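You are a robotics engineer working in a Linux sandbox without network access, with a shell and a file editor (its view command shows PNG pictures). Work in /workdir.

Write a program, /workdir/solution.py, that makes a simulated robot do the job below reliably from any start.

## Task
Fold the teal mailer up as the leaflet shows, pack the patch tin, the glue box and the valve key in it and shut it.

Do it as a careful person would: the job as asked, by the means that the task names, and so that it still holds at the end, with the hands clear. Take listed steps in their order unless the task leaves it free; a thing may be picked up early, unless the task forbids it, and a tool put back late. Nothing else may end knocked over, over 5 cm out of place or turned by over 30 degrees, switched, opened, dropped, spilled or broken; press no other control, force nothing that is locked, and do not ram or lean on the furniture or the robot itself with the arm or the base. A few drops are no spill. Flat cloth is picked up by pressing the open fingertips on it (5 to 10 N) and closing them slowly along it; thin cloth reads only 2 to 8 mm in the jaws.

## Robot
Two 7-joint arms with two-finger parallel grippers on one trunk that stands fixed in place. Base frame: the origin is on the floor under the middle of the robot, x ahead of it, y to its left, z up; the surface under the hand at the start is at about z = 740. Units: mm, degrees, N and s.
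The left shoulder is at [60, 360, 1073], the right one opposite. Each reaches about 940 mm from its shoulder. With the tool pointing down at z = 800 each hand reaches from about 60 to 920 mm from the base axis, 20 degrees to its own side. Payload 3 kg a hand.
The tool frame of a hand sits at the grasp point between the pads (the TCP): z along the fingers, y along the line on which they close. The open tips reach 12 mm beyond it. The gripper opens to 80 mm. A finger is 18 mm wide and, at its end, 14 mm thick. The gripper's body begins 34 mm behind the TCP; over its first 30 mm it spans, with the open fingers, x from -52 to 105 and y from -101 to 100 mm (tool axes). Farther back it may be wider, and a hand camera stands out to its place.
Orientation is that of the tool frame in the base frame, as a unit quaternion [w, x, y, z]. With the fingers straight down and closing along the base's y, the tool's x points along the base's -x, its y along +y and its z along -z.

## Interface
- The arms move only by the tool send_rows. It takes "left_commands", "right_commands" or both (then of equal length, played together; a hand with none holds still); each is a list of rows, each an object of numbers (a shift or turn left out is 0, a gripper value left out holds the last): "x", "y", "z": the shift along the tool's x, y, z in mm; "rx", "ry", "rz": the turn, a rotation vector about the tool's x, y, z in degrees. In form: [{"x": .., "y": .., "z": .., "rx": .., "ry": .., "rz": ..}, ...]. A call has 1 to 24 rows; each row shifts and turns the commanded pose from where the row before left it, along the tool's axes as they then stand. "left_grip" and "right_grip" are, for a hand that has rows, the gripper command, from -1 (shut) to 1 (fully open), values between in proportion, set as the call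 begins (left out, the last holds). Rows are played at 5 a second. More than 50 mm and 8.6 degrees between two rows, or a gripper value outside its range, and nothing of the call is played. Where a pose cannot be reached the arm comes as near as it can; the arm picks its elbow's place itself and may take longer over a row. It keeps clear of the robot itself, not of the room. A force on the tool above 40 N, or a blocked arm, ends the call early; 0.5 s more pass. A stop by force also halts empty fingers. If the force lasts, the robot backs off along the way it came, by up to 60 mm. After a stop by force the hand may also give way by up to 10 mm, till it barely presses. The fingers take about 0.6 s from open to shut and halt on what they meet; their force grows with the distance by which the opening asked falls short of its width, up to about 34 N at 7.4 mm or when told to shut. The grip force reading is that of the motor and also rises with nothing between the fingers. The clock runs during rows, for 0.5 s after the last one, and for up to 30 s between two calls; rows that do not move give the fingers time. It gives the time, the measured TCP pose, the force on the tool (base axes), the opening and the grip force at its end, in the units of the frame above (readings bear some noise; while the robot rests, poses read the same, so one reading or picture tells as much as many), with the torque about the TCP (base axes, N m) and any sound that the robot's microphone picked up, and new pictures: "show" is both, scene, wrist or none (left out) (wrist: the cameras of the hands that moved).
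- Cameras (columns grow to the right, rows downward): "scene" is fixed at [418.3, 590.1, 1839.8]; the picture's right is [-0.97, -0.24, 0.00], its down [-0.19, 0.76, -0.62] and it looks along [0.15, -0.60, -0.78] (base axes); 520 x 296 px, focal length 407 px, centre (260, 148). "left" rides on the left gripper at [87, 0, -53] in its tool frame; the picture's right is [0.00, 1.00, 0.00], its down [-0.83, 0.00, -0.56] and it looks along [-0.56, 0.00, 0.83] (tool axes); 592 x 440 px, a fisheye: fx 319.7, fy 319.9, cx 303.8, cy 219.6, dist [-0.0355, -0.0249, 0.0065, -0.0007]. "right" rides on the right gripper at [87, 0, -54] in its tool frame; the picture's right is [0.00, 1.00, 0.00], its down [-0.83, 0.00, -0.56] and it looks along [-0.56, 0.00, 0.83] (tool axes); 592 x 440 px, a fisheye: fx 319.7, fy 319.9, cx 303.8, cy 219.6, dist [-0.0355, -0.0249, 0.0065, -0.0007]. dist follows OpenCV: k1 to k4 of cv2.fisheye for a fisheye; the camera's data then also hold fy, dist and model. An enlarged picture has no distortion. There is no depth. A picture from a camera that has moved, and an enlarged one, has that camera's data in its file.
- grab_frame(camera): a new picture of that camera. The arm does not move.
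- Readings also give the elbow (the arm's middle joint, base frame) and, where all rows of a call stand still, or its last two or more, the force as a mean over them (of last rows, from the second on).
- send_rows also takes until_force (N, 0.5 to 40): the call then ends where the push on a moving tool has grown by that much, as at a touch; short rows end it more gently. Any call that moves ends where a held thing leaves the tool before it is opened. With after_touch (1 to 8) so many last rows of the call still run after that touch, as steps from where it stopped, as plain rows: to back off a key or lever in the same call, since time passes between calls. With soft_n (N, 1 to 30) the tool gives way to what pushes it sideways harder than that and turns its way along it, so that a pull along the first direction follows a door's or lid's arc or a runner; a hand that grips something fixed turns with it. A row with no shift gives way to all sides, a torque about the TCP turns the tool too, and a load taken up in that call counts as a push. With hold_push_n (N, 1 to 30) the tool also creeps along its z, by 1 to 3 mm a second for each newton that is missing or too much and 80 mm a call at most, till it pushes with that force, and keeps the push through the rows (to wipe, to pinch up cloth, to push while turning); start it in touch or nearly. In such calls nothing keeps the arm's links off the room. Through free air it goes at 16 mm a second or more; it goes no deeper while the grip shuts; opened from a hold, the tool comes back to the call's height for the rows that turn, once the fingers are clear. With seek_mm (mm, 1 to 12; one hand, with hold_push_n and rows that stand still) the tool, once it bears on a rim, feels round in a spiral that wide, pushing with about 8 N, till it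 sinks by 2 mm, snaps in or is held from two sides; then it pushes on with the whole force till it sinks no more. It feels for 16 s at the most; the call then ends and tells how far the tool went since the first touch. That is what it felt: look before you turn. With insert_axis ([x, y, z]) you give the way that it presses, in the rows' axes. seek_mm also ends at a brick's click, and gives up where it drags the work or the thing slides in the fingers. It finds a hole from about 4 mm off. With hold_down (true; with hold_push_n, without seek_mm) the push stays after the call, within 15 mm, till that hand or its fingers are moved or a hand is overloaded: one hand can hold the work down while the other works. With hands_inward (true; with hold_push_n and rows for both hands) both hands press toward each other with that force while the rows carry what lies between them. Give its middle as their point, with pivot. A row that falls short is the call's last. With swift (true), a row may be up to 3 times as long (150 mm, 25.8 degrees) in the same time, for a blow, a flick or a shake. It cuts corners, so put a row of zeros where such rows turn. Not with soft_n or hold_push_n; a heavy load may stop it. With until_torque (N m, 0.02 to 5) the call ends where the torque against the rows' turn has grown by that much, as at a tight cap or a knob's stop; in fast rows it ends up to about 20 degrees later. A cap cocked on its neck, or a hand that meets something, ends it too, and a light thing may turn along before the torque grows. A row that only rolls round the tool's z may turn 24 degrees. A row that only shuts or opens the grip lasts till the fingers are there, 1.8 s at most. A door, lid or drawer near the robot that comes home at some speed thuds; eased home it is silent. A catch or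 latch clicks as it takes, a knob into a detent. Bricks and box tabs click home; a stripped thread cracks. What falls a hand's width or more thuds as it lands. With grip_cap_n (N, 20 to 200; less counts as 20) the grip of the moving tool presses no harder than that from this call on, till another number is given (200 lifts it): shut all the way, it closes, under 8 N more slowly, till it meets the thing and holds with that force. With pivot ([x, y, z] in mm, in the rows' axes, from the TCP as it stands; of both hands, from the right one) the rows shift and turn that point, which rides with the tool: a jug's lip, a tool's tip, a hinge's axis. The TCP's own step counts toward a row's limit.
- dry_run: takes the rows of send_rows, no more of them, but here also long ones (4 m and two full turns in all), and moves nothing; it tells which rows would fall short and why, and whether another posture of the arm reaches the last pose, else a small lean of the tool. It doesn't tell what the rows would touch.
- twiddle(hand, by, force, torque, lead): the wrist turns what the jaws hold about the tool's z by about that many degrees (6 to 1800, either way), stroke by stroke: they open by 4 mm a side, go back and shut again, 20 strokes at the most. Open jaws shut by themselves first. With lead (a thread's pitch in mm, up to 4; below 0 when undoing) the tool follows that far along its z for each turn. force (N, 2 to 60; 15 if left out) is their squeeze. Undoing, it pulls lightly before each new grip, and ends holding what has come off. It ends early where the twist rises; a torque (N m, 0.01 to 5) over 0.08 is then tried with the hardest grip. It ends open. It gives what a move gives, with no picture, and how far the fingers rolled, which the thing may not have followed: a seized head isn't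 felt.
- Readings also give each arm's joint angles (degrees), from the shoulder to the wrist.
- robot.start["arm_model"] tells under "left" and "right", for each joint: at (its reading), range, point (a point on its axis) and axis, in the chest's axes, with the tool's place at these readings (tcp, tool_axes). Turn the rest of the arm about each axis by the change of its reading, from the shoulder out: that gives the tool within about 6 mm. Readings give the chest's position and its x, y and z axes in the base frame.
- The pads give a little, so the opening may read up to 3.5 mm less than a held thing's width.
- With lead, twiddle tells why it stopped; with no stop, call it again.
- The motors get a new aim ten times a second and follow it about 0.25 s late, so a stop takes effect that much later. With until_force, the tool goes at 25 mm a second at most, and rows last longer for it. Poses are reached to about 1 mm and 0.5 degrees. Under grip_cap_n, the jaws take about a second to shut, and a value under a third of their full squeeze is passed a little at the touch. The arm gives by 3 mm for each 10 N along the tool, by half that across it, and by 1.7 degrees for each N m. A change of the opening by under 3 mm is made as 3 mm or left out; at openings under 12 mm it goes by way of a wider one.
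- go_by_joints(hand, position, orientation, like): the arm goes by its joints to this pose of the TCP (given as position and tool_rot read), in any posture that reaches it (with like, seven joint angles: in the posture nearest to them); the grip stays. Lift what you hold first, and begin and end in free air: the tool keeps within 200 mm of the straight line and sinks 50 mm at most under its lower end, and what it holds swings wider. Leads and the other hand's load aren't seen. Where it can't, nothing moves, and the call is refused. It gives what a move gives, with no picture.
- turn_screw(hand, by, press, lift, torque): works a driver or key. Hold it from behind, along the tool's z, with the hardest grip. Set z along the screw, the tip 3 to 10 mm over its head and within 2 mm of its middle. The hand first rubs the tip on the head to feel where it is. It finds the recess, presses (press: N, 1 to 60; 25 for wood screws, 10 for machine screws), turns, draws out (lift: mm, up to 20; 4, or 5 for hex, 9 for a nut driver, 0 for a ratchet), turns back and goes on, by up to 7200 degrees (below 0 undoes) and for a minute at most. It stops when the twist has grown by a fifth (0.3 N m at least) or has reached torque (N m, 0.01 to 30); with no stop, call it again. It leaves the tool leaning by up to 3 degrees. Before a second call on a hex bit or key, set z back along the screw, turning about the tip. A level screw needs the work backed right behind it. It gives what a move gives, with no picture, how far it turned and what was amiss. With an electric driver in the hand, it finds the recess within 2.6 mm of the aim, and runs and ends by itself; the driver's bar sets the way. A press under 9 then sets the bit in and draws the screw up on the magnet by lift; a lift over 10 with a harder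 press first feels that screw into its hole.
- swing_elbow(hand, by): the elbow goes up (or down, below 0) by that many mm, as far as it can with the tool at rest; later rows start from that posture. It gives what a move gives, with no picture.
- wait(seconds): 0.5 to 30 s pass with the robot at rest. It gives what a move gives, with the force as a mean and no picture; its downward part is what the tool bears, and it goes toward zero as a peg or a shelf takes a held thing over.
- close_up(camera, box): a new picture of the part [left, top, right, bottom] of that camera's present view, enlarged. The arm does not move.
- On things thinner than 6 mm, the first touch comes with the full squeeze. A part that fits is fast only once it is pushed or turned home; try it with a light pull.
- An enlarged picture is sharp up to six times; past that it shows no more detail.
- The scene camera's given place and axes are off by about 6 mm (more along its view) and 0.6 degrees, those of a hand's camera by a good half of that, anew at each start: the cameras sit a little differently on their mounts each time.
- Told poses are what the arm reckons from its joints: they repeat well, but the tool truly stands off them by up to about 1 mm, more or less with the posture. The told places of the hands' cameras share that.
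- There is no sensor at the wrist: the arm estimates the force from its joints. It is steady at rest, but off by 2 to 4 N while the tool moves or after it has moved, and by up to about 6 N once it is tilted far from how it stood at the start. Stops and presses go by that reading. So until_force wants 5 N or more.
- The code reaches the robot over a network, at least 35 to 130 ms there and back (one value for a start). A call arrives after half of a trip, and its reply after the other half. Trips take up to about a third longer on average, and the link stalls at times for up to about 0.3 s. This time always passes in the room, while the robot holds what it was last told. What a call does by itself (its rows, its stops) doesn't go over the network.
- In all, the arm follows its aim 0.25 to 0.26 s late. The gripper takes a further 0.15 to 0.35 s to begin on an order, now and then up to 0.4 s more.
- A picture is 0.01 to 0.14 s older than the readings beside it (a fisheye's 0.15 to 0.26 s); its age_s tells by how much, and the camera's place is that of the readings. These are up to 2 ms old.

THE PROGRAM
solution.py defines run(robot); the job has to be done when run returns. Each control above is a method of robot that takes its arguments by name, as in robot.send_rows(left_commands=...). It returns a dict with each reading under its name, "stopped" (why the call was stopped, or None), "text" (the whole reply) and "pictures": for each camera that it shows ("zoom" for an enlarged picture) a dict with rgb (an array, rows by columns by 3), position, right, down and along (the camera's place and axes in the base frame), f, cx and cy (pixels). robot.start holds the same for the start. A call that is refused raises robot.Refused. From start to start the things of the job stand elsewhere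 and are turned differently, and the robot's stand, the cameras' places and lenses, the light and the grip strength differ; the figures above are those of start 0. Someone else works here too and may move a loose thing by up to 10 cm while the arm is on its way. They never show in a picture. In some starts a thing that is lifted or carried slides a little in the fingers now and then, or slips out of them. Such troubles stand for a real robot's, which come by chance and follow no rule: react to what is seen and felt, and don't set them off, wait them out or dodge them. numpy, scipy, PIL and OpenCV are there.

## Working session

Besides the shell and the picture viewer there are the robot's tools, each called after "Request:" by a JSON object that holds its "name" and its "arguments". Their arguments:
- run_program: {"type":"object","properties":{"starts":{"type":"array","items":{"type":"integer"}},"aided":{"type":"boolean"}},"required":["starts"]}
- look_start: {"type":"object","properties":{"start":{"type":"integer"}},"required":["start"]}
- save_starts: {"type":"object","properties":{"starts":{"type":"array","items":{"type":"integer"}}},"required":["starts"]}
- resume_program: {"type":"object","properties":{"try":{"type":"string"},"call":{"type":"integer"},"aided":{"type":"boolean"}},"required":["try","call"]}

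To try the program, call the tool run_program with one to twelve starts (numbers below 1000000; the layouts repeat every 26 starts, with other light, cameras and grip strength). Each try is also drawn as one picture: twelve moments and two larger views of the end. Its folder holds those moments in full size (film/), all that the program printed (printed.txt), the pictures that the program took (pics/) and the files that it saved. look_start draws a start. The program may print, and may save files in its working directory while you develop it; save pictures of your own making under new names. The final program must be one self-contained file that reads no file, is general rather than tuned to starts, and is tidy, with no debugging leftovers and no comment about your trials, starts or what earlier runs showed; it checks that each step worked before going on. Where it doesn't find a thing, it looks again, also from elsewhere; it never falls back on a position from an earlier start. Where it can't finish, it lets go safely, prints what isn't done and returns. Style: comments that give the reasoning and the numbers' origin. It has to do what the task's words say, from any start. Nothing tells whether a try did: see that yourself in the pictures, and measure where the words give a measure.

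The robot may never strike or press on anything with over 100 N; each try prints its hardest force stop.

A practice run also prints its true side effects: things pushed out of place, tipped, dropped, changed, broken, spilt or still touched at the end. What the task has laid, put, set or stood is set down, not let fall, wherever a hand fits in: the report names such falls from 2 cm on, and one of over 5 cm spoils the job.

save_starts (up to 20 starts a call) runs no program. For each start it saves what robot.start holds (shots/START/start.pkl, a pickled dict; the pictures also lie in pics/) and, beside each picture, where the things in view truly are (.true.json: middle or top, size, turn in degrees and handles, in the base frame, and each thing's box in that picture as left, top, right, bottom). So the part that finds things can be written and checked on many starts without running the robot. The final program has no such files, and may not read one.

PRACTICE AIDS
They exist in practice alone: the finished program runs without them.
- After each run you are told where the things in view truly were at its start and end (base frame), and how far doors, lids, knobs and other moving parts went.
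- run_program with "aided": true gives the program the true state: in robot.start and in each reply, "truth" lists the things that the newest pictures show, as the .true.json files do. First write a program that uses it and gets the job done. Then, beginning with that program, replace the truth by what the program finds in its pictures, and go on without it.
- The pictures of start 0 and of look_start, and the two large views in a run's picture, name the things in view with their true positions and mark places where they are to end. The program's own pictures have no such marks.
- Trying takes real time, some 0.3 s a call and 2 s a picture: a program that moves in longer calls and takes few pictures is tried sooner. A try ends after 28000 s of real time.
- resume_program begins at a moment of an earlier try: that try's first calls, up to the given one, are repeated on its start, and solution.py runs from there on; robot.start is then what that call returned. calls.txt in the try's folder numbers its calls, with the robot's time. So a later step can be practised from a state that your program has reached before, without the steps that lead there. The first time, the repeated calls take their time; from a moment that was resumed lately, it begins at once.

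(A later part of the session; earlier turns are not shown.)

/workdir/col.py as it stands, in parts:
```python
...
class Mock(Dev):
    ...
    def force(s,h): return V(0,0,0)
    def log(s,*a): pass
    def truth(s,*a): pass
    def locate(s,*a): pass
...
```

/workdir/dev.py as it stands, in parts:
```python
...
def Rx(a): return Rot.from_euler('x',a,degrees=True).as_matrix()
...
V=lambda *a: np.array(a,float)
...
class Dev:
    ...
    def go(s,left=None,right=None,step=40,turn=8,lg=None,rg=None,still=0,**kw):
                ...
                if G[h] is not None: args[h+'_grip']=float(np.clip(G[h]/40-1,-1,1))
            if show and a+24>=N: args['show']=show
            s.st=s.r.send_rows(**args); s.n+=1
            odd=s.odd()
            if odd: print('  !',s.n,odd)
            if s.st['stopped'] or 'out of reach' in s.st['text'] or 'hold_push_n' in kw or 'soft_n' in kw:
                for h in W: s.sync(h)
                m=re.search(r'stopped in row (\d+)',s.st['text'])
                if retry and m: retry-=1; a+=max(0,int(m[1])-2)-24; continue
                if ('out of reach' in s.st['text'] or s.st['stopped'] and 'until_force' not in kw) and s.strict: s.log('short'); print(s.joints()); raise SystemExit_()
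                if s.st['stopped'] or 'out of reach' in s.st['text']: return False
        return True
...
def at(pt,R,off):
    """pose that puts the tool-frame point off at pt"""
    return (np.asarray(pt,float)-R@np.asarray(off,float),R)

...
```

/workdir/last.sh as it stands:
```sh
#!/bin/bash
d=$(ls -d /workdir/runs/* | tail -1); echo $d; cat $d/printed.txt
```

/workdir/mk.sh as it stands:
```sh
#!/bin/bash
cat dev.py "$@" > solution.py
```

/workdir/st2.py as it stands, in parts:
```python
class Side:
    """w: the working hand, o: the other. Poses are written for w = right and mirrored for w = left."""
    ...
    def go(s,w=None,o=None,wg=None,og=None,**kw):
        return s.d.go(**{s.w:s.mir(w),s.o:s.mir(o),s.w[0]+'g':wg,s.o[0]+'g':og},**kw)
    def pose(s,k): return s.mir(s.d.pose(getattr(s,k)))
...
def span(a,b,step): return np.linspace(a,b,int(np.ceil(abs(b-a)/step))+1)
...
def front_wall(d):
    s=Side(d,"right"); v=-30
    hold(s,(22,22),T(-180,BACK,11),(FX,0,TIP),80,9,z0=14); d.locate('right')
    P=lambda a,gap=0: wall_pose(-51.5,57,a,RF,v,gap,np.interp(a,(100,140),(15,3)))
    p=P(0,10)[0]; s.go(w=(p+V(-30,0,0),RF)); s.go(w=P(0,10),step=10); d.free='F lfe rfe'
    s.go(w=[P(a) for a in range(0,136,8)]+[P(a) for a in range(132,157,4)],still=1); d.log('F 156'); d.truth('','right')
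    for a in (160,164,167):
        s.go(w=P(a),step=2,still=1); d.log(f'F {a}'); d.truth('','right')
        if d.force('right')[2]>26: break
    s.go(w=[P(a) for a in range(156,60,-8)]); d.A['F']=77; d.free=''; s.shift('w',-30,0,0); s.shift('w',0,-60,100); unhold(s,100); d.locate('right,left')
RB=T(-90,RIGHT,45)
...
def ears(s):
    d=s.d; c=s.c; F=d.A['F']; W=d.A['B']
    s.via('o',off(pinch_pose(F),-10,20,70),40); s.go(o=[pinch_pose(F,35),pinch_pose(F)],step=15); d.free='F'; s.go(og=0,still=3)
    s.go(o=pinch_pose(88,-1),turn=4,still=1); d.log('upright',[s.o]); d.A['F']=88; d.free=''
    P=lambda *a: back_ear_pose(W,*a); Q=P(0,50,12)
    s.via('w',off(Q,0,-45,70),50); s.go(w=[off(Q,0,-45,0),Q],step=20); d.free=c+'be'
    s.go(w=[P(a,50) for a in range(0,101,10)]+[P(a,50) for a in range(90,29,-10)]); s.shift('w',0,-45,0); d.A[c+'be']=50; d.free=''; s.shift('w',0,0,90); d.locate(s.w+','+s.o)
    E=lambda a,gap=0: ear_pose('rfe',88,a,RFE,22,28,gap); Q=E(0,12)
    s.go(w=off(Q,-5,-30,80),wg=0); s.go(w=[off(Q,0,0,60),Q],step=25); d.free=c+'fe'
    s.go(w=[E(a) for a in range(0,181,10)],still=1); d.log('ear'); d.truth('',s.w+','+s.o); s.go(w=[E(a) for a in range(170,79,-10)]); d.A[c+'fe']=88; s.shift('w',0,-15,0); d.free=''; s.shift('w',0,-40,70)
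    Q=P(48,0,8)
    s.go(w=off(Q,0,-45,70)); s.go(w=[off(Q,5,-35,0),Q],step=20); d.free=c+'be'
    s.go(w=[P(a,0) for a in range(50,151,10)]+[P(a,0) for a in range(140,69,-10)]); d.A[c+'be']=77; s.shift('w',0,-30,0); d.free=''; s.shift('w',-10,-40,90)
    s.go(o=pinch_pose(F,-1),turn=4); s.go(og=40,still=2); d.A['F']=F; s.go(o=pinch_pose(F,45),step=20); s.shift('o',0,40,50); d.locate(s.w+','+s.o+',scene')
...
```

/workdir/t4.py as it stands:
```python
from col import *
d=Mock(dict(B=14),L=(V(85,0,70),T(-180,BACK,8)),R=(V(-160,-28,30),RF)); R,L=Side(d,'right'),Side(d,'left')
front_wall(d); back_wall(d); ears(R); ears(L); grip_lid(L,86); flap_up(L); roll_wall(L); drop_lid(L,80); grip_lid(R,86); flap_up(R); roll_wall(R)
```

```bash
cd /workdir && ./last.sh | cut -c1-200 | head -42
```

```text
/workdir/runs/043_start15
   T[2]  ([523.0, 0.0, 754.0], -89.0, 14) F=1.3 B=14.1 lo=1.2 ro=1.2
@@ front_wall 2
[5 54s] hold: L p[16.5 21.7 16.4] e[ 0.8 -0.3  8.7] F[-5.3  1.5 21.5] w79.9/0.1
   T[6]  ([522.0, 0.0, 741.0], -89.0, 0) F=1.3 B=13.6 lo=0.8 ro=0.8
[10 62s] F 156: L p[20.5 21.3 16.1] e[ 3.4 -1.   8.4] F[ 1.  -4.2 18.9] w79.9/0.0 R p[-20.8 -29.1  35.2] e[-3.8  0.9  5.4] F[-10.   -2.6  13.4] w0.0/29.3
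   T[11]  ([525.0, -1.0, 741.0], -89.0, 0) F=147.2 B=13.6 lfe=-28.1 rfe=-28.1
[12 63s] F 160: L p[20.5 21.4 16.1] e[ 3.4 -0.9  8.4] F[ 1.1 -3.9 19.1] w79.9/0.0 R p[-19.3 -29.   33.4] e[-3.8  1.   7.1] F[-10.4  -4.   16.9] w0.0/29.5
   T[13]  ([525.0, -1.0, 741.0], -89.0, 0) F=151.9 B=13.6 lfe=-45.5 rfe=-45.5
[14 65s] F 164: L p[20.5 21.4 16.1] e[ 3.4 -0.9  8.4] F[ 1.2 -4.  18.8] w79.9/0.1 R p[-17.4 -28.9  29.3] e[-3.2  1.1  6.5] F[-10.3  -3.7  15.8] w0.0/29.2
   T[15]  ([525.0, -1.0, 741.0], -89.0, 0) F=159.3 B=13.6 lfe=-72.2 rfe=-70.5
[16 66s] F 167: L p[20.6 21.4 16.1] e[ 3.5 -0.9  8.4] F[ 1.4 -4.2 18.7] w79.9/0.1 R p[-17.3 -28.9  29. ] e[-3.8  1.1  8.9] F[-10.5  -3.2  22.3] w0.0/29.1
   T[17]  ([525.0, -1.0, 741.0], -89.0, 0) F=159.7 B=13.6 lfe=-73.7 rfe=-70.6
   T[24]  ([524.0, 0.0, 754.0], -89.0, 13) F=90.4 B=13.2 lfe=-37.3 rfe=-36.4
@@ back_wall 24
[31 93s] hold: L p[-6.9  0.3 15.2] e[1.1 0.3 7. ] F[-3.6  0.4 15.5] w79.9/0.0
   T[37]  ([523.0, 0.0, 742.0], -88.0, 0) F=90.4 B=29.1 lfe=-37.3 rfe=-36.4 lid=0.8 tuck=1.4
[41 111s] hold: L p[  1.2 191.4  16.4] e[1.2 0.5 8.6] F[-8.  -0.5 25.5] w70.0/0.1
[42 116s] B 145: L p[  1.2 191.3  16.4] e[1.2 0.4 8.6] F[-7.7 -0.4 25.6] w70.0/0.1 R p[-84.7 -71.1 122.1] e[-1.2 -0.3 -0.4] F[ 2.3 -2.6  0.4] w0.0/29.8
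   T[43]  ([521.0, 1.0, 755.0], -89.0, 7) F=90.4 lfe=-37.3 rfe=-36.4 lbe=-5.8 lo=4.3 lt=2.1 li=0.7 lid=13.9 tuck=1.4
   T[50]  ([522.0, 0.0, 741.0], -88.0, 0) F=90.4 lfe=-37.3 lbe=-1.4 rbe=-1.1 lid=1.2 tuck=1.4
@@ ears 50
[54 132s] upright: L p[-52.4  63.3  47.1] e[0.6 1.2 0.6] F[ 0.9 -3.1  4.2] w3.1/37.7
   T[62]  ([521.0, 0.0, 742.0], -88.0, 0) F=88.3 B=67.3 lfe=-37.3 lbe=-1.4 rbe=48.9 rw=1.2
  ! 64 stopped in row 5 (right hand): the force on the tool passed its limit at 40 N (the readings are from after the stop); the commanded pose is now the measured one
[64 155s] short: L p[-51.1  65.4  47.1] e[1.  2.9 0.6] F[ 2.3 -1.4  3.4] w3.1/37.8 R p[ -75.5 -112.2   65.5] e[0. 0. 0.] F[-1.6 -3.   1.7] w9.9/0.1
{'left': [-6.2, 32.8, 42.8, 136.1, 69.6, 3.5, -129.3], 'right': [130.3, -54.1, -113.4, 140.5, -76.9, 37.0, 75.0]}
ABORT
```

```bash
cd /workdir && python - <<'EOF'
s=open('st2.py').read()
s=s.replace("""    s.go(w=[P(a) for a in range(0,136,8)]+[P(a) for a in range(132,157,4)],still=1); d.log('F 156'); d.truth('','right')
    for a in (160,164,167):
        s.go(w=P(a),step=2,still=1); d.log(f'F {a}'); d.truth('','right')
        if d.force('right')[2]>26: break
""","""    s.go(w=[P(a) for a in range(0,136,8)]+[P(a) for a in range(134,168,3)],still=2); d.log('F 167'); d.truth('','right')
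""")
s=s.replace("Q=E(0,12)","a0=d.A[c+'fe']; Q=E(a0,12)").replace("[E(a) for a in range(0,181,10)]","[E(a) for a in span(a0,180,10)]")
open('st2.py','w').write(s)
EOF
cat > e9.py <<'EOF'
def main(robot):
    d=Dev(robot); d.A.update(B=67,F=90,lfe=-37,rfe=-37); d.locate('left,right'); R,L=Side(d,'right'),Side(d,'left')
    for f,a in ((ears,(R,)),(ears,(L,)),(grip_lid,(L,92)),(flap_up,(L,)),(roll_wall,(L,))):
        print('@@',f.__name__,d.n); f(*a)
EOF
./mk.sh geo.py st2.py e9.py; sed -i "s/d.A\['F'\]=77;/d.A.update(F=90,lfe=-37,rfe=-37);/" st2.py; python t4.py | grep ears
```

```text
ears 99 ['right'] {'body/rw': -6.5}
ears 100 ['right'] {'body/rw': -5.5, 'cam/rfe': 1.2}
ears 103 ['right'] {'f-/F': -0.6, 'f+/F': -0.4}
ears 106 ['right'] {'cam/rfe': 0.4}
ears 107 ['left'] {'f-/F': -3.2, 'f+/F': -0.4}
ears 99 ['left'] {'body/lw': -6.5}
ears 100 ['left'] {'body/lw': -5.5, 'cam/lfe': 1.2}
ears 103 ['left'] {'f+/F': -0.6, 'f-/F': -0.4}
ears 106 ['left'] {'cam/lfe': 0.6}
ears 107 ['right'] {'f+/F': -3.3, 'f-/F': -0.4}
```

Request:
{"name": "resume_program", "arguments": {"try": "043_start15", "call": 84, "aided": true}}

```text
start 15: the program ran to its end; ended at 287 s after 111 calls; force stops 0; side effects: rk box lid is still touched; rk box flap is still touched; rk box right dust is still touched; picture: runs/044_start15/film.png
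truly, at the start (base frame, mm): teal mailer middle [571.0, 50.0, 742.0], turned -90.0 degrees; patch tin middle [810.0, 338.0, 748.0], turned 35.0 degrees; teal mailer inside top [575.0, 50.0, 743.0], turned -90.0 degrees; glue box middle [575.0, -290.0, 748.0], turned 49.0 degrees; valve key middle [660.0, -222.0, 748.0], turned -101.0 degrees; teal mailer left inner wall middle [573.0, 232.0, 742.0], turned to -0.0 degrees (shut 90.0, open 0.0); teal mailer left wall top middle [573.0, 200.0, 742.0], turned to -0.0 degrees (shut 90.0, open 0.0); teal mailer left outer wall middle [572.0, 168.0, 742.0], turned to 0.0 degrees (shut 90.0, open 0.0); teal mailer left back ear middle [651.0, 157.0, 741.0], turned to 0.0 degrees (shut 90.0, open 0.0); teal mailer right inner wall middle [570.0, -131.0, 742.0], turned to -0.0 degrees (shut 90.0, open 0.0); teal mailer left front ear middle [493.0, 159.0, 742.0], turned to 0.0 degrees (shut 90.0, open 0.0); teal mailer right wall top middle [570.0, -99.0, 742.0], turned to -0.0 degrees (shut 90.0, open 0.0); teal mailer left lid wing middle [732.0, 147.0, 741.0], turned to 0.0 degrees (shut 90.0, open 0.0); teal mailer right outer wall middle [570.0, -67.0, 742.0], turned to 0.0 degrees (shut 90.0, open 0.0); teal mailer right front ear middle [491.0, -56.0, 742.0], turned to 0.0 degrees (shut 90.0, open 0.0); teal mailer right back ear middle [649.0, -58.0, 741.0], turned to -0.0 degrees (shut 90.0, open 0.0)
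truly, at the end (base frame, mm): teal mailer middle [511.0, 18.0, 742.0], turned -86.0 degrees; patch tin middle [810.0, 338.0, 748.0], turned 35.0 degrees; teal mailer inside top [515.0, 18.0, 743.0], turned -86.0 degrees; glue box middle [575.0, -290.0, 748.0], turned 49.0 degrees; valve key middle [660.0, -222.0, 748.0], turned -101.0 degrees; teal mailer right lid wing middle [568.0, -76.0, 850.0], turned to 1.3 degrees (shut 90.0, open 0.0); teal mailer left lid wing middle [555.0, 119.0, 850.0], turned to 0.9 degrees (shut 90.0, open 0.0); teal mailer left inner wall middle [504.0, 114.0, 800.0], turned to 60.6 degrees (shut 90.0, open 0.0); teal mailer tuck flap middle [559.0, 21.0, 925.0], turned to -0.3 degrees (shut 90.0, open 0.0); teal mailer left wall top middle [502.0, 142.0, 790.0], turned to 54.7 degrees (shut 90.0, open 0.0); teal mailer left front ear middle [476.0, 101.0, 769.0], turned to 88.6 degrees (shut 90.0, open 0.0); teal mailer lid middle [562.0, 22.0, 849.0], turned to 4.0 degrees (shut 90.0, open 0.0); teal mailer left back ear middle [535.0, 107.0, 770.0], turned to 84.8 degrees (shut 90.0, open 0.0); teal mailer left outer wall middle [503.0, 125.0, 764.0], turned to 50.3 degrees (shut 90.0, open 0.0); teal mailer front wall middle [459.0, 14.0, 770.0], turned to 89.5 degrees (shut 90.0, open 0.0); teal mailer right back ear middle [548.0, -72.0, 770.0], turned to 70.7 degrees (shut 90.0, open 0.0)
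truly, parts that move: teal mailer left inner wall turns from 90 (shut) to 0 (open) degrees: -0 at the start, -0 to 110.7 on the way, 60.6 at the end; teal mailer left wall top turns from 90 (shut) to 0 (open) degrees: -0 at the start, -0.1 to 99.2 on the way, 54.7 at the end; teal mailer left outer wall turns from 90 (shut) to 0 (open) degrees: 0 at the start, 0 to 90.5 on the way, 50.3 at the end; teal mailer left back ear turns from 90 (shut) to 0 (open) degrees: 0 at the start, -5.8 to 90.1 on the way, 84.8 at the end; teal mailer right inner wall turns from 90 (shut) to 0 (open) degrees: -0 at the start, -0 to -0 on the way, 0 at the end; teal mailer left front ear turns from 90 (shut) to 0 (open) degrees: 0 at the start, -73.7 to 172 on the way, 88.6 at the end; teal mailer right wall top turns from 90 (shut) to 0 (open) degrees: -0 at the start, -0 to 0.2 on the way, 0.2 at the end; teal mailer left lid wing turns from 90 (shut) to 0 (open) degrees: 0 at the start, 0 to 0.9 on the way, 0.9 at the end
lo=5.7 lt=3.3 li=2.9 lid=4.1 tuck=0.8
[81 256s] flap 25: L p[-42.2 200.7  41. ] e[-0.2  1.6  0.7] F[ 1.4 -1.8  2.6] w0.0/29.7 R p[ 43.4 -67.  162.9] e[-0.4 -3.   3.1] F[ 0.5 -6.6  8. ] w2.0/37.9
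   T[82]  ([508.0, 15.0, 741.0], -86.0, 0) lfe=91.3 rfe=91.0 lbe=72.1 rbe=70.7 lo=20.8 lt=11.0 li=10.2 lid=5.0 lw=0.7 rw=0.6 tuck=0.7
   T[86]  ([508.0, 16.0, 742.0], -86.0, 0) B=86.3 rfe=91.0 rbe=70.7 lo=31.1 lt=1.3 li=1.4 ro=0.8 lid=5.7 lw=0.9 rw=1.2
@@ roll_wall 86
[89 273s] up: L p[ -8.2 106.7 105.6] e[-0.2  1.   0.7] F[-1.9  1.3  0.4] w45.6/0.1 R p[ 50.9 -85.1 162.5] e[-1.1 -2.2  2.7] F[-0.2 -3.5  8. ] w2.0/38.0
   T[91]  ([508.0, 15.0, 742.0], -85.0, 0) F=89.6 lfe=91.3 lbe=90.1 rbe=70.7 lo=90.5 lt=16.7 li=12.8 lid=5.4 lw=0.9 rw=1.7
[92 275s] rolled: L p[-8.3 89.1 92.8] e[-0.3  0.6  1. ] F[0.1 1.8 1.2] w45.6/0.0 R p[ 50.9 -85.1 162.5] e[-1.1 -2.2  2.7] F[-0.2 -3.7  8.1] w2.0/38.2
   T[94]  ([508.0, 15.0, 741.0], -85.0, 0) F=89.6 B=86.7 lfe=91.3 lbe=90.1 lo=90.5 lt=45.3 li=12.0 lid=5.3 lw=0.9 rw=1.8
[95 276s] rolled: L p[-7.7 74.6 74.6] e[0.3 0.4 1.3] F[-0.4 -0.2  2.1] w45.9/0.7 R p[ 50.8 -85.1 162.5] e[-1.2 -2.2  2.7] F[-0.2 -3.4  7.9] w2.0/38.1
   T[97]  ([508.0, 15.0, 741.0], -85.0, 0) F=89.6 B=86.8 lfe=91.3 lbe=89.9 lo=90.4 lt=74.0 li=10.0 lid=5.1 lw=0.9 rw=1.7
[98 278s] rolled: L p[-7.9 74.3 55.1] e[0.1 0.4 0.9] F[-0.1 -0.5  4.9] w46.2/0.1 R p[ 50.9 -85.  162.5] e[-1.2 -2.1  2.7] F[-0.3 -3.4  8.1] w2.0/38.2
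   T[100]  ([508.0, 15.0, 741.0], -85.0, 0) F=89.6 B=86.9 lfe=91.2 lbe=90.0 lo=90.4 lt=99.1 li=14.1 lid=5.0 lw=0.9 rw=1.7
[101 280s] rolled: L p[-7.7 86.7 41.8] e[0.3 0.3 1.3] F[-1.  -3.6  2.8] w46.2/1.1 R p[ 50.7 -83.9 162.5] e[-1.3 -1.   2.7] F[-0.3 -0.1  7.8] w2.0/38.5
   T[103]  ([509.0, 17.0, 741.0], -86.0, 0) F=89.6 B=87.0 lfe=90.6 lbe=89.8 lo=90.3 lt=99.1 li=43.9 lid=5.2 lw=0.9 rw=1.6
[104 281s] down: L p[-7.7 84.6 37.6] e[ 0.3 -0.4  1.4] F[-0.7 -4.8  3.1] w24.5/1.6 R p[ 50.3 -82.9 162.4] e[-1.8 -0.1  2.6] F[-0.5  3.1  7.4] w2.0/37.4
   T[105]  ([509.0, 19.0, 741.0], -86.0, 0) F=89.6 B=87.0 lfe=89.4 lbe=89.3 lo=89.0 lt=96.9 li=64.0 lid=5.1 lw=0.9 rw=0.6
[106 283s] click: L p[-8.6 86.6 38.5] e[-0.6  1.6  2.3] F[-1.6  1.1  6.2] w9.2/37.7 R p[ 50.7 -83.5 162.6] e[-1.4 -0.6  2.8] F[-0.5  0.7  6.5] w2.0/38.4
   T[108]  ([510.0, 18.0, 742.0], -86.0, 0) F=89.5 B=88.1 lfe=89.8 lbe=89.8 lo=90.3 lt=69.3 li=110.7 lid=4.3 lw=0.9 rw=1.6
   T[111]  ([511.0, 18.0, 742.0], -86.0, 0) F=89.5 lfe=88.6 lbe=84.8 rbe=70.7 lo=50.3 lt=54.7 li=60.6 lid=4.0 lw=0.9 rw=1.3
```

```bash
cd /workdir && ./last.sh | cut -c1-200 | head -24
```

```text
/workdir/runs/044_start15
   T[2]  ([522.0, 0.0, 741.0], -88.0, 0) F=90.4 lfe=-37.3 lbe=-1.4 rbe=-1.1 lid=1.2 tuck=1.4
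@@ ears 2
[6 132s] upright: L p[-53.1  61.5  48.1] e[-0.  -0.6  1.6] F[-2.2 -3.6  5.4] w3.1/37.9
   T[14]  ([522.0, 0.0, 742.0], -88.0, 0) F=88.0 B=67.2 lfe=-37.3 lbe=-1.4 rbe=45.1 rw=1.1
[17 161s] ear: L p[-54.   63.7  47.9] e[-1.5  1.5  1.4] F[-2.   1.5  6.3] w3.1/38.3 R p[-42.  -60.   37.1] e[-0.1 -3.   0.3] F[ 4.4 -6.6  0.1] w0.0/26.5
   T[19]  ([518.0, 0.0, 741.0], -90.0, 0) F=88.5 B=65.6 lfe=-37.3 rfe=172.0 lbe=-1.4 rbe=45.1
   T[34]  ([522.0, 0.0, 741.0], -88.0, 0) F=90.4 lfe=-37.3 rfe=91.2 rbe=70.9 rw=1.1
@@ ears 34
[38 190s] upright: R p[-54.4 -63.2  47.4] e[-1.4 -1.1  0.9] F[ 0.8 -1.4  1.5] w3.1/38.5
   T[45]  ([521.0, 0.0, 742.0], -88.0, 0) F=88.1 B=67.7 rfe=91.2 lbe=48.2 rbe=70.9 lw=0.7
[48 211s] ear: L p[-40.1  58.8  38.4] e[1.8 1.8 1.6] F[ 3.5  4.  -0.6] w0.0/29.0 R p[-54.  -64.4  47.3] e[-2.  -2.4  0.8] F[-3.5 -5.2  3.4] w3.1/38.4
   T[50]  ([518.0, 0.0, 741.0], -87.0, 0) F=88.4 B=66.5 lfe=172.0 rfe=91.2 lbe=48.1 rbe=70.8
   T[65]  ([520.0, 0.0, 741.0], -88.0, 0) F=89.6 lfe=91.5 rfe=91.2 lbe=72.0 rbe=70.8 lw=0.7
@@ grip_lid 65
   T[68]  ([520.0, 0.0, 741.0], -88.0, 0) F=89.6 lfe=91.5 rfe=91.2 lbe=72.0 rbe=70.8 lw=0.7
[71 240s] lid pinch: R p[108.1 -64.6 148.7] e[-1.5 -0.6 -0.2] F[-1.6 -1.1  0. ] w2.4/38.2
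[72 243s] lid up: R p[ 42.8 -65.6 163.2] e[-1.1 -1.6  3.4] F[-0.1 -2.2 10.3] w2.0/38.0
   T[74]  ([505.0, 16.0, 742.0], -85.0, 0) lfe=91.4 rfe=91.1 lbe=71.9 rbe=70.7 lid=4.5 lw=0.7 rw=0.6 tuck=1.2
@@ flap_up 74
   T[77] rolled ([508.0, 14.0, 757.0], -86.0, 10) B=87.7 rfe=91.1 rbe=70.7 ro=9.7 lid=4.2 tuck=0.8
   T[80] under ([508.0, 11.0, 755.0], -86.0, 9) B=87.8 lfe=91.3 rfe=91.1 lbe=71.9 rbe=70.7 lo=5.7 lt=3.3 li=2.9 lid=4.1 tuck=0.8
[81 256s] flap 25: L p[-42.2 200.7  41. ] e[-0.2  1.6  0.7] F[ 1.4 -1.8  2.6] w0.0/29.7 R p[ 43.4 -67.  162.9] e[-0.4 -3.   3.1] F[ 0.5 -6.6  8. ] w2.0/37.9
   T[82]  ([508.0, 15.0, 741.0], -86.0, 0) lfe=91.3 rfe=91.0 lbe=72.1 rbe=70.7 lo=20.8 lt=11.0 li=10.2 lid=5.0 lw=0.7 rw=0.6 tuck=0.7
```

```bash
cd /workdir && cat > e10.py <<'EOF'
def main(robot):
    d=Dev(robot); d.locate('left,right'); R,L=Side(d,'right'),Side(d,'left')
    def tr(t): d.log(t,['left']); d.truth(t,'left','lo lt li')
    for w in (19,15,12): d.go(lg=w,still=4); tr(w)
    P=L.pose('w')
    for a in (2,4,6,8,10,12):
        L.go(w=(P[0],Rx(-a)@P[1]),turn=1,still=2); tr(a)
    L.go(w=P); d.go(lg=30,still=3); tr('open')
EOF
./mk.sh geo.py st2.py e10.py; sed -n 187,191p runs/044_start15/calls.txt
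```

```text
187 279.8 s grab_frame
188 281.0 s send_rows
189 281.1 s grab_frame
190 283.2 s send_rows
191 283.3 s grab_frame
```

Request:
{"name": "resume_program", "arguments": {"try": "044_start15", "call": 189, "aided": true}}

```text
start 15: the program ran to its end; ended at 292 s after 11 calls; force stops 0; side effects: rk box lid is still touched; rk box flap is still touched; rk box right dust is still touched; rk box left side is still touched; rk box left inner is still touched; picture: runs/045_start15/film.png
truly, at the start (base frame, mm): teal mailer middle [571.0, 50.0, 742.0], turned -90.0 degrees; patch tin middle [810.0, 338.0, 748.0], turned 35.0 degrees; teal mailer inside top [575.0, 50.0, 743.0], turned -90.0 degrees; glue box middle [575.0, -290.0, 748.0], turned 49.0 degrees; valve key middle [660.0, -222.0, 748.0], turned -101.0 degrees; teal mailer left inner wall middle [573.0, 232.0, 742.0], turned to -0.0 degrees (shut 90.0, open 0.0); teal mailer left wall top middle [573.0, 200.0, 742.0], turned to -0.0 degrees (shut 90.0, open 0.0); teal mailer left outer wall middle [572.0, 168.0, 742.0], turned to 0.0 degrees (shut 90.0, open 0.0); teal mailer left back ear middle [651.0, 157.0, 741.0], turned to 0.0 degrees (shut 90.0, open 0.0); teal mailer right inner wall middle [570.0, -131.0, 742.0], turned to -0.0 degrees (shut 90.0, open 0.0); teal mailer left front ear middle [493.0, 159.0, 742.0], turned to 0.0 degrees (shut 90.0, open 0.0); teal mailer right wall top middle [570.0, -99.0, 742.0], turned to -0.0 degrees (shut 90.0, open 0.0); teal mailer left lid wing middle [732.0, 147.0, 741.0], turned to 0.0 degrees (shut 90.0, open 0.0); teal mailer right outer wall middle [570.0, -67.0, 742.0], turned to 0.0 degrees (shut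 90.0, open 0.0); teal mailer right front ear middle [491.0, -56.0, 742.0], turned to 0.0 degrees (shut 90.0, open 0.0); teal mailer right back ear middle [649.0, -58.0, 741.0], turned to -0.0 degrees (shut 90.0, open 0.0)
truly, at the end (base frame, mm): teal mailer middle [510.0, 18.0, 742.0], turned -86.0 degrees; patch tin middle [810.0, 338.0, 748.0], turned 35.0 degrees; teal mailer inside top [514.0, 18.0, 743.0], turned -86.0 degrees; valve key middle [660.0, -222.0, 748.0], turned -101.0 degrees; teal mailer left inner wall middle [504.0, 100.0, 774.0], turned to 113.5 degrees (shut 90.0, open 0.0); teal mailer left outer wall middle [504.0, 106.0, 771.0], turned to 90.4 degrees (shut 90.0, open 0.0); teal mailer left front ear middle [475.0, 101.0, 770.0], turned to 89.9 degrees (shut 90.0, open 0.0); teal mailer left wall top middle [504.0, 102.0, 801.0], turned to 66.4 degrees (shut 90.0, open 0.0); teal mailer left back ear middle [534.0, 105.0, 771.0], turned to 89.9 degrees (shut 90.0, open 0.0); teal mailer right lid wing middle [568.0, -77.0, 850.0], turned to 0.9 degrees (shut 90.0, open 0.0); teal mailer tuck flap middle [559.0, 21.0, 925.0], turned to 0.0 degrees (shut 90.0, open 0.0); teal mailer front wall middle [458.0, 15.0, 770.0], turned to 89.5 degrees (shut 90.0, open 0.0); teal mailer left lid wing middle [555.0, 119.0, 850.0], turned to 0.9 degrees (shut 90.0, open 0.0); teal mailer lid middle [562.0, 21.0, 850.0], turned to 5.4 degrees (shut 90.0, open 0.0); teal mailer back wall middle [563.0, 22.0, 771.0], turned to 86.8 degrees (shut 90.0, open 0.0); teal mailer right back ear middle [547.0, -72.0, 770.0], turned to 70.7 degrees (shut 90.0, open 0.0)
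truly, parts that move: teal mailer left inner wall turns from 90 (shut) to 0 (open) degrees: -0 at the start, -0 to 113.5 on the way, 113.5 at the end; teal mailer left wall top turns from 90 (shut) to 0 (open) degrees: -0 at the start, -0.1 to 99.2 on the way, 66.4 at the end; teal mailer left outer wall turns from 90 (shut) to 0 (open) degrees: 0 at the start, 0 to 90.5 on the way, 90.4 at the end; teal mailer left back ear turns from 90 (shut) to 0 (open) degrees: 0 at the start, -1.4 to 90.1 on the way, 89.9 at the end; teal mailer right inner wall turns from 90 (shut) to 0 (open) degrees: -0 at the start, -0 to -0 on the way, 0 at the end; teal mailer left front ear turns from 90 (shut) to 0 (open) degrees: 0 at the start, -37.3 to 172 on the way, 89.9 at the end; teal mailer right wall top turns from 90 (shut) to 0 (open) degrees: -0 at the start, -0 to 0.2 on the way, 0.2 at the end; teal mailer left lid wing turns from 90 (shut) to 0 (open) degrees: 0 at the start, 0 to 0.9 on the way, 0.9 at the end
   T[2]  ([509.0, 19.0, 741.0], -86.0, 0) F=89.6 B=87.0 lfe=89.4 lbe=89.3 lo=89.0 lt=96.9 li=64.0 lid=5.1 lw=0.9
[3 283s] 19: L p[-10.9  81.4  37.8] e[-0.4 -0.4  0.1] F[ 0.7 -4.7  3. ] w21.1/8.5
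   T[4] 19 ([509.0, 20.0, 742.0], -87.0, 0) lo=89.0 lt=95.8 li=65.5
[5 285s] 15: L p[-10.6  82.1  37.9] e[-0.2  0.3  0.2] F[-0.6 -3.2  4.6] w18.7/18.5
   T[6] 15 ([509.0, 20.0, 742.0], -87.0, 0) lo=89.5 lt=86.8 li=77.5
[7 288s] 12: L p[-10.9  82.8  38.2] e[-0.4  1.   0.5] F[-1.3 -1.1  5.3] w15.6/19.7
   T[8] 12 ([509.0, 20.0, 741.0], -87.0, 0) lo=90.4 lt=75.9 li=92.9
[9 289s] 2: L p[-10.9  82.9  38.3] e[-0.4  1.1  0.6] F[0.4 1.  4.8] w15.3/18.3
   T[10] 2 ([509.0, 20.0, 742.0], -87.0, 0) lo=90.4 lt=74.2 li=95.8
  ! 11 stopped in row 4 (left hand): the held thing left the tool; the commanded pose is now the measured one
[11 292s] short: L p[-11.   84.3  38.5] e[0. 0. 0.] F[-1.8  1.7  4. ] w9.2/37.6 R p[ 50.5 -85.7 162.9] e[ 0.8 -1.   0.4] F[-1.3 -0.   7.2] w2.0/37.4
{'left': [22.6, 26.3, 6.9, 133.8, -14.2, 21.9, 46.1], 'right': [124.8, -74.8, -107.7, 129.8, -40.3, 19.4, -61.3]}
ABORT
```

```bash
cd /workdir && cat > e10.py <<'EOF'
def main(robot):
    d=Dev(robot); d.locate('left,right'); R,L=Side(d,'right'),Side(d,'left')
    def tr(t): d.log(t,['left']); d.truth(t,'left','lo lt li')
    P=L.pose('w'); c=P[0]+P[1]@V(0,-12,-8); print(c)
    for a in (8,14,19,23,26,29,32,35,38):
        L.go(w=at(c-V(0,0,min(a,14)*.4),Rx(-a)@P[1],(0,-12,-8)),turn=2,still=2); tr(a)
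    L.go(w=P,turn=3); tr('back'); d.go(lg=40,still=3); tr('open')
EOF
./mk.sh geo.py st2.py e10.py
```

```text
(no output)
```

Request:
{"name": "resume_program", "arguments": {"try": "044_start15", "call": 189, "aided": true}}

```text
start 15: the program ran to its end; ended at 294 s after 15 calls; force stops 0; side effects: rk box lid is still touched; rk box flap is still touched; rk box right dust is still touched; rk box left side is still touched; rk box left inner is still touched; picture: runs/046_start15/film.png
truly, at the start (base frame, mm): teal mailer middle [571.0, 50.0, 742.0], turned -90.0 degrees; patch tin middle [810.0, 338.0, 748.0], turned 35.0 degrees; teal mailer inside top [575.0, 50.0, 743.0], turned -90.0 degrees; glue box middle [575.0, -290.0, 748.0], turned 49.0 degrees; valve key middle [660.0, -222.0, 748.0], turned -101.0 degrees; teal mailer left inner wall middle [573.0, 232.0, 742.0], turned to -0.0 degrees (shut 90.0, open 0.0); teal mailer left wall top middle [573.0, 200.0, 742.0], turned to -0.0 degrees (shut 90.0, open 0.0); teal mailer left outer wall middle [572.0, 168.0, 742.0], turned to 0.0 degrees (shut 90.0, open 0.0); teal mailer left back ear middle [651.0, 157.0, 741.0], turned to 0.0 degrees (shut 90.0, open 0.0); teal mailer right inner wall middle [570.0, -131.0, 742.0], turned to -0.0 degrees (shut 90.0, open 0.0); teal mailer left front ear middle [493.0, 159.0, 742.0], turned to 0.0 degrees (shut 90.0, open 0.0); teal mailer right wall top middle [570.0, -99.0, 742.0], turned to -0.0 degrees (shut 90.0, open 0.0); teal mailer left lid wing middle [732.0, 147.0, 741.0], turned to 0.0 degrees (shut 90.0, open 0.0); teal mailer right outer wall middle [570.0, -67.0, 742.0], turned to 0.0 degrees (shut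 90.0, open 0.0); teal mailer right front ear middle [491.0, -56.0, 742.0], turned to 0.0 degrees (shut 90.0, open 0.0); teal mailer right back ear middle [649.0, -58.0, 741.0], turned to -0.0 degrees (shut 90.0, open 0.0)
truly, at the end (base frame, mm): teal mailer middle [510.0, 21.0, 742.0], turned -87.0 degrees; patch tin middle [810.0, 338.0, 748.0], turned 35.0 degrees; teal mailer inside top [514.0, 21.0, 743.0], turned -87.0 degrees; teal mailer left inner wall middle [506.0, 102.0, 774.0], turned to 108.0 degrees (shut 90.0, open 0.0); teal mailer left outer wall middle [505.0, 109.0, 771.0], turned to 89.8 degrees (shut 90.0, open 0.0); teal mailer left front ear middle [476.0, 104.0, 769.0], turned to 89.5 degrees (shut 90.0, open 0.0); teal mailer left wall top middle [506.0, 106.0, 801.0], turned to 70.3 degrees (shut 90.0, open 0.0); teal mailer left back ear middle [536.0, 107.0, 770.0], turned to 89.5 degrees (shut 90.0, open 0.0); teal mailer right lid wing middle [567.0, -75.0, 850.0], turned to -0.1 degrees (shut 90.0, open 0.0); teal mailer tuck flap middle [559.0, 23.0, 925.0], turned to 0.2 degrees (shut 90.0, open 0.0); teal mailer front wall middle [458.0, 18.0, 770.0], turned to 89.5 degrees (shut 90.0, open 0.0); teal mailer lid middle [562.0, 23.0, 849.0], turned to 5.0 degrees (shut 90.0, open 0.0); teal mailer back wall middle [563.0, 24.0, 771.0], turned to 87.1 degrees (shut 90.0, open 0.0); teal mailer right back ear middle [546.0, -70.0, 770.0], turned to 70.7 degrees (shut 90.0, open 0.0); teal mailer right front ear middle [485.0, -65.0, 769.0], turned to 91.0 degrees (shut 90.0, open 0.0); teal mailer right outer wall middle [516.0, -96.0, 742.0], turned to 1.1 degrees (shut 90.0, open 0.0)
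truly, parts that move: teal mailer left inner wall turns from 90 (shut) to 0 (open) degrees: -0 at the start, -0 to 108 on the way, 108 at the end; teal mailer left wall top turns from 90 (shut) to 0 (open) degrees: -0 at the start, -0 to 96.9 on the way, 70.3 at the end; teal mailer left outer wall turns from 90 (shut) to 0 (open) degrees: 0 at the start, 0 to 90.4 on the way, 89.8 at the end; teal mailer left back ear turns from 90 (shut) to 0 (open) degrees: 0 at the start, 0 to 90 on the way, 89.5 at the end; teal mailer right inner wall turns from 90 (shut) to 0 (open) degrees: -0 at the start, -0 to -0 on the way, -0 at the end; teal mailer left front ear turns from 90 (shut) to 0 (open) degrees: 0 at the start, 0 to 90 on the way, 89.5 at the end; teal mailer right wall top turns from 90 (shut) to 0 (open) degrees: -0 at the start, -0 to -0 on the way, -0 at the end; teal mailer left lid wing turns from 90 (shut) to 0 (open) degrees: 0 at the start, 0 to 0.9 on the way, 0.9 at the end
   T[2]  ([509.0, 19.0, 741.0], -86.0, 0) F=89.6 B=87.0 lfe=89.4 lbe=89.3 lo=89.0 lt=96.9 li=64.0 lid=5.1 lw=0.9
[-10.6 -93.7  45.8]
[3 283s] 8: L p[-9.9 80.2 36.2] e[ 0.6 -2.7  3.2] F[-0.9 -8.2  8.8] w25.2/3.7
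   T[4] 8 ([510.0, 20.0, 741.0], -87.0, 0) lo=89.0 lt=96.9 li=64.0
[5 285s] 14: L p[-9.3 79.9 36. ] e[ 1.2 -4.1  6.5] F[-2.1 -7.5 11.6] w27.2/13.3
   T[6] 14 ([510.0, 20.0, 741.0], -87.0, 0) lo=89.0 lt=96.8 li=64.1
[7 287s] 19: L p[-9.2 78.9 36.6] e[ 1.2 -6.   7.9] F[-2.7 -9.3 15.5] w28.6/18.4
   T[8] 19 ([510.0, 20.0, 741.0], -87.0, 0) lo=90.4 lt=91.4 li=69.7
[9 289s] 23: L p[-9.2 81.7 35.9] e[ 1.3 -4.   7.8] F[-0.7 -8.1 18.2] w26.5/10.6
   T[10] 23 ([510.0, 20.0, 741.0], -87.0, 0) lo=89.3 lt=79.7 li=88.6
[11 290s] 26: L p[-9.2 82.5 34. ] e[ 1.3 -3.9  6.3] F[ 0.6 -9.  14.6] w25.8/8.1
   T[12] 26 ([510.0, 20.0, 741.0], -87.0, 0) lo=89.2 lt=74.8 li=96.9
[13 292s] 29: L p[-9.5 83.5 30.4] e[ 0.9 -3.5  3. ] F[ 1.3 -9.6  9.7] w24.8/4.4
   T[14] 29 ([510.0, 20.0, 741.0], -87.0, 0) lo=89.6 lt=71.0 li=104.4
  ! 15 stopped in row 4 (left hand): the held thing left the tool; the commanded pose is now the measured one
[15 294s] short: L p[-9.8 85.3 29. ] e[0. 0. 0.] F[-0.4 -8.9  5.3] w23.8/0.9 R p[ 49.4 -83.7 162.3] e[-0.3  1.2 -0.3] F[-0.6  4.3  7.1] w2.0/38.5
{'left': [40.9, 34.2, -3.9, 118.4, -27.7, 52.2, 63.5], 'right': [125.0, -74.8, -107.7, 129.8, -40.4, 19.1, -61.2]}
ABORT
```

```bash
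cd /workdir && python - <<'EOF'
s=open('dev.py').read()
s=s.replace("""                if retry and m: retry-=1;""","""                if m and 'held thing left' in s.st['text']: retry+=1
                if retry and m: retry-=1;""")
open('dev.py','w').write(s)
EOF
cat > e10.py <<'EOF'
def main(robot):
    d=Dev(robot); d.locate('left,right'); R,L=Side(d,'right'),Side(d,'left')
    def tr(t): d.log(t,['left']); d.truth(t,'left','lo lt li')
    P=L.pose('w'); c=P[0]+P[1]@V(0,-12,-8); print(c,P[1][:,2])
    for a in (2,4,6,8,10,12):
        L.go(w=at(c,Rx(-a)@P[1],(0,-12,-8)),turn=1,still=2); tr(a)
    L.go(w=at(c,Rx(25)@P[1],(0,-12,-8)),turn=3); tr('back'); d.go(lg=40,still=3); tr('open')
EOF
./mk.sh geo.py st2.py e10.py
```

```text
(no output)
```

Request:
{"name": "resume_program", "arguments": {"try": "046_start15", "call": 204, "aided": true}}

```text
start 15: the program ran to its end; ended at 310 s after 20 calls; force stops 0; side effects: rk box lid is still touched; rk box flap is still touched; rk box right dust is still touched; picture: runs/047_start15/film.png
truly, at the start (base frame, mm): teal mailer middle [571.0, 50.0, 742.0], turned -90.0 degrees; patch tin middle [810.0, 338.0, 748.0], turned 35.0 degrees; teal mailer inside top [575.0, 50.0, 743.0], turned -90.0 degrees; glue box middle [575.0, -290.0, 748.0], turned 49.0 degrees; valve key middle [660.0, -222.0, 748.0], turned -101.0 degrees; teal mailer left inner wall middle [573.0, 232.0, 742.0], turned to -0.0 degrees (shut 90.0, open 0.0); teal mailer left wall top middle [573.0, 200.0, 742.0], turned to -0.0 degrees (shut 90.0, open 0.0); teal mailer left outer wall middle [572.0, 168.0, 742.0], turned to 0.0 degrees (shut 90.0, open 0.0); teal mailer left back ear middle [651.0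, 157.0, 741.0], turned to 0.0 degrees (shut 90.0, open 0.0); teal mailer right inner wall middle [570.0, -131.0, 742.0], turned to -0.0 degrees (shut 90.0, open 0.0); teal mailer left front ear middle [493.0, 159.0, 742.0], turned to 0.0 degrees (shut 90.0, open 0.0); teal mailer right wall top middle [570.0, -99.0, 742.0], turned to -0.0 degrees (shut 90.0, open 0.0); teal mailer left lid wing middle [732.0, 147.0, 741.0], turned to 0.0 degrees (shut 90.0, open 0.0); teal mailer right outer wall middle [570.0, -67.0, 742.0], turned to 0.0 degrees (shut 90.0, open 0.0); teal mailer right front ear middle [491.0, -56.0, 742.0], turned to 0.0 degrees (shut 90.0, open 0.0); teal mailer right back ear middle [649.0, -58.0, 741.0], turned to -0.0 degrees (shut 90.0, open 0.0)
truly, at the end (base frame, mm): teal mailer middle [512.0, 20.0, 742.0], turned -87.0 degrees; patch tin middle [810.0, 338.0, 748.0], turned 35.0 degrees; teal mailer inside top [516.0, 20.0, 743.0], turned -87.0 degrees; teal mailer left inner wall middle [507.0, 101.0, 772.0], turned to 98.1 degrees (shut 90.0, open 0.0); teal mailer left outer wall middle [506.0, 108.0, 771.0], turned to 89.6 degrees (shut 90.0, open 0.0); teal mailer left front ear middle [477.0, 103.0, 769.0], turned to 89.4 degrees (shut 90.0, open 0.0); teal mailer left wall top middle [507.0, 105.0, 800.0], turned to 81.1 degrees (shut 90.0, open 0.0); teal mailer left back ear middle [536.0, 107.0, 769.0], turned to 89.4 degrees (shut 90.0, open 0.0); teal mailer right lid wing middle [567.0, -75.0, 850.0], turned to 0.4 degrees (shut 90.0, open 0.0); teal mailer front wall middle [460.0, 17.0, 770.0], turned to 89.5 degrees (shut 90.0, open 0.0); teal mailer tuck flap middle [559.0, 23.0, 925.0], turned to 0.3 degrees (shut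 90.0, open 0.0); teal mailer lid middle [562.0, 23.0, 849.0], turned to 2.6 degrees (shut 90.0, open 0.0); teal mailer left lid wing middle [556.0, 121.0, 850.0], turned to 0.9 degrees (shut 90.0, open 0.0); teal mailer back wall middle [563.0, 23.0, 771.0], turned to 89.5 degrees (shut 90.0, open 0.0); teal mailer right back ear middle [548.0, -70.0, 769.0], turned to 70.7 degrees (shut 90.0, open 0.0); teal mailer right front ear middle [488.0, -66.0, 769.0], turned to 91.0 degrees (shut 90.0, open 0.0)
truly, parts that move: teal mailer left inner wall turns from 90 (shut) to 0 (open) degrees: -0 at the start, -0 to 108 on the way, 98.1 at the end; teal mailer left wall top turns from 90 (shut) to 0 (open) degrees: -0 at the start, -0 to 96.9 on the way, 81.1 at the end; teal mailer left outer wall turns from 90 (shut) to 0 (open) degrees: 0 at the start, 0 to 90.4 on the way, 89.6 at the end; teal mailer left back ear turns from 90 (shut) to 0 (open) degrees: 0 at the start, 0 to 90 on the way, 89.4 at the end; teal mailer right inner wall turns from 90 (shut) to 0 (open) degrees: -0 at the start, -0 to -0 on the way, -0 at the end; teal mailer left front ear turns from 90 (shut) to 0 (open) degrees: 0 at the start, 0 to 90 on the way, 89.4 at the end; teal mailer right wall top turns from 90 (shut) to 0 (open) degrees: -0 at the start, -0 to -0 on the way, -0 at the end; teal mailer left lid wing turns from 90 (shut) to 0 (open) degrees: 0 at the start, 0 to 0.9 on the way, 0.9 at the end
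   T[2]  ([510.0, 21.0, 742.0], -87.0, 0) F=89.5 B=87.1 lfe=89.5 rfe=91.0 lbe=89.5 rbe=70.7 lo=89.8 lt=70.3 li=108.0 ro=1.1 lid=5.0 lw=0.9
[-11.6 -89.1  41.9] [ 0.  -0.5 -0.9]
[3 296s] 2: L p[-11.5  83.   29.2] e[-0.2 -0.5  0.6] F[ 0.3 -2.  -1.6] w24.5/3.2
   T[4] 2 ([510.0, 21.0, 742.0], -87.0, 0) lo=89.8 lt=70.3 li=108.0
  ! 5 stopped in row 4 (left hand): the held thing left the tool; the commanded pose is now the measured one
[6 298s] 4: L p[-11.1  83.4  28.7] e[ 0.2 -0.5  0.3] F[ 0.3 -1.3  2.3] w24.1/1.8
   T[7] 4 ([510.0, 21.0, 742.0], -87.0, 0) lo=89.8 lt=74.6 li=105.6
[8 300s] 6: L p[-10.4  83.2  29.9] e[ 0.9 -1.2  1.7] F[-1.  -1.2  4.8] w24.1/2.2
   T[9] 6 ([510.0, 21.0, 742.0], -87.0, 0) lo=90.4 lt=75.4 li=104.8
[10 301s] 8: L p[-10.4  83.   30.4] e[ 0.9 -1.9  2.3] F[-0.7 -0.   6.2] w24.5/2.8
   T[11] 8 ([510.0, 21.0, 742.0], -87.0, 0) lo=90.4 lt=76.6 li=103.7
[12 303s] 10: L p[-10.5  83.   30.4] e[ 0.8 -2.4  2.4] F[-0.8 -0.   6.3] w24.1/2.4
   T[13] 10 ([510.0, 21.0, 742.0], -87.0, 0) lo=90.4 lt=76.8 li=103.5
[14 304s] 12: L p[-10.5  83.   30.4] e[ 0.8 -2.9  2.6] F[-0.8 -0.   6.3] w24.1/2.6
   T[15] 12 ([510.0, 21.0, 742.0], -87.0, 0) lo=90.4 lt=76.9 li=103.3
  ! 16 stopped in row 4 (left hand): the held thing left the tool; the commanded pose is now the measured one
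  ! 17 heard: click
[17 308s] back: L p[-11.5  77.6  32.4] e[-0.2 -0.4 -0.2] F[-0.3 -0.5  0.1] w23.8/0.2
   T[18] back ([512.0, 19.0, 742.0], -86.0, 0) lo=89.6 lt=81.1 li=98.1
[19 310s] open: L p[-11.5  77.6  32.4] e[-0.2 -0.4 -0.2] F[-0.2 -1.1  0.2] w39.8/0.1
   T[20] open ([512.0, 20.0, 742.0], -87.0, 0) lo=89.6 lt=81.1 li=98.1
```

```bash
cd /workdir && cat > e10.py <<'EOF'
def main(robot):
    d=Dev(robot); d.locate('left,right'); R,L=Side(d,'right'),Side(d,'left')
    def tr(t): d.log(t); d.truth(t,'left','lo lt li B F')
    P=L.pose('w'); c=P[0]; print(c)
    for a in (4,8,12,16,20,24):
        L.go(w=(c-V(0,0,a*.15),Rx(-a)@P[1]),turn=2,still=1); tr(a)
    d.go(lg=36,still=3); tr('open'); L.go(w=P,turn=5); tr('back')
EOF
./mk.sh geo.py st2.py e10.py
```

```text
(no output)
```

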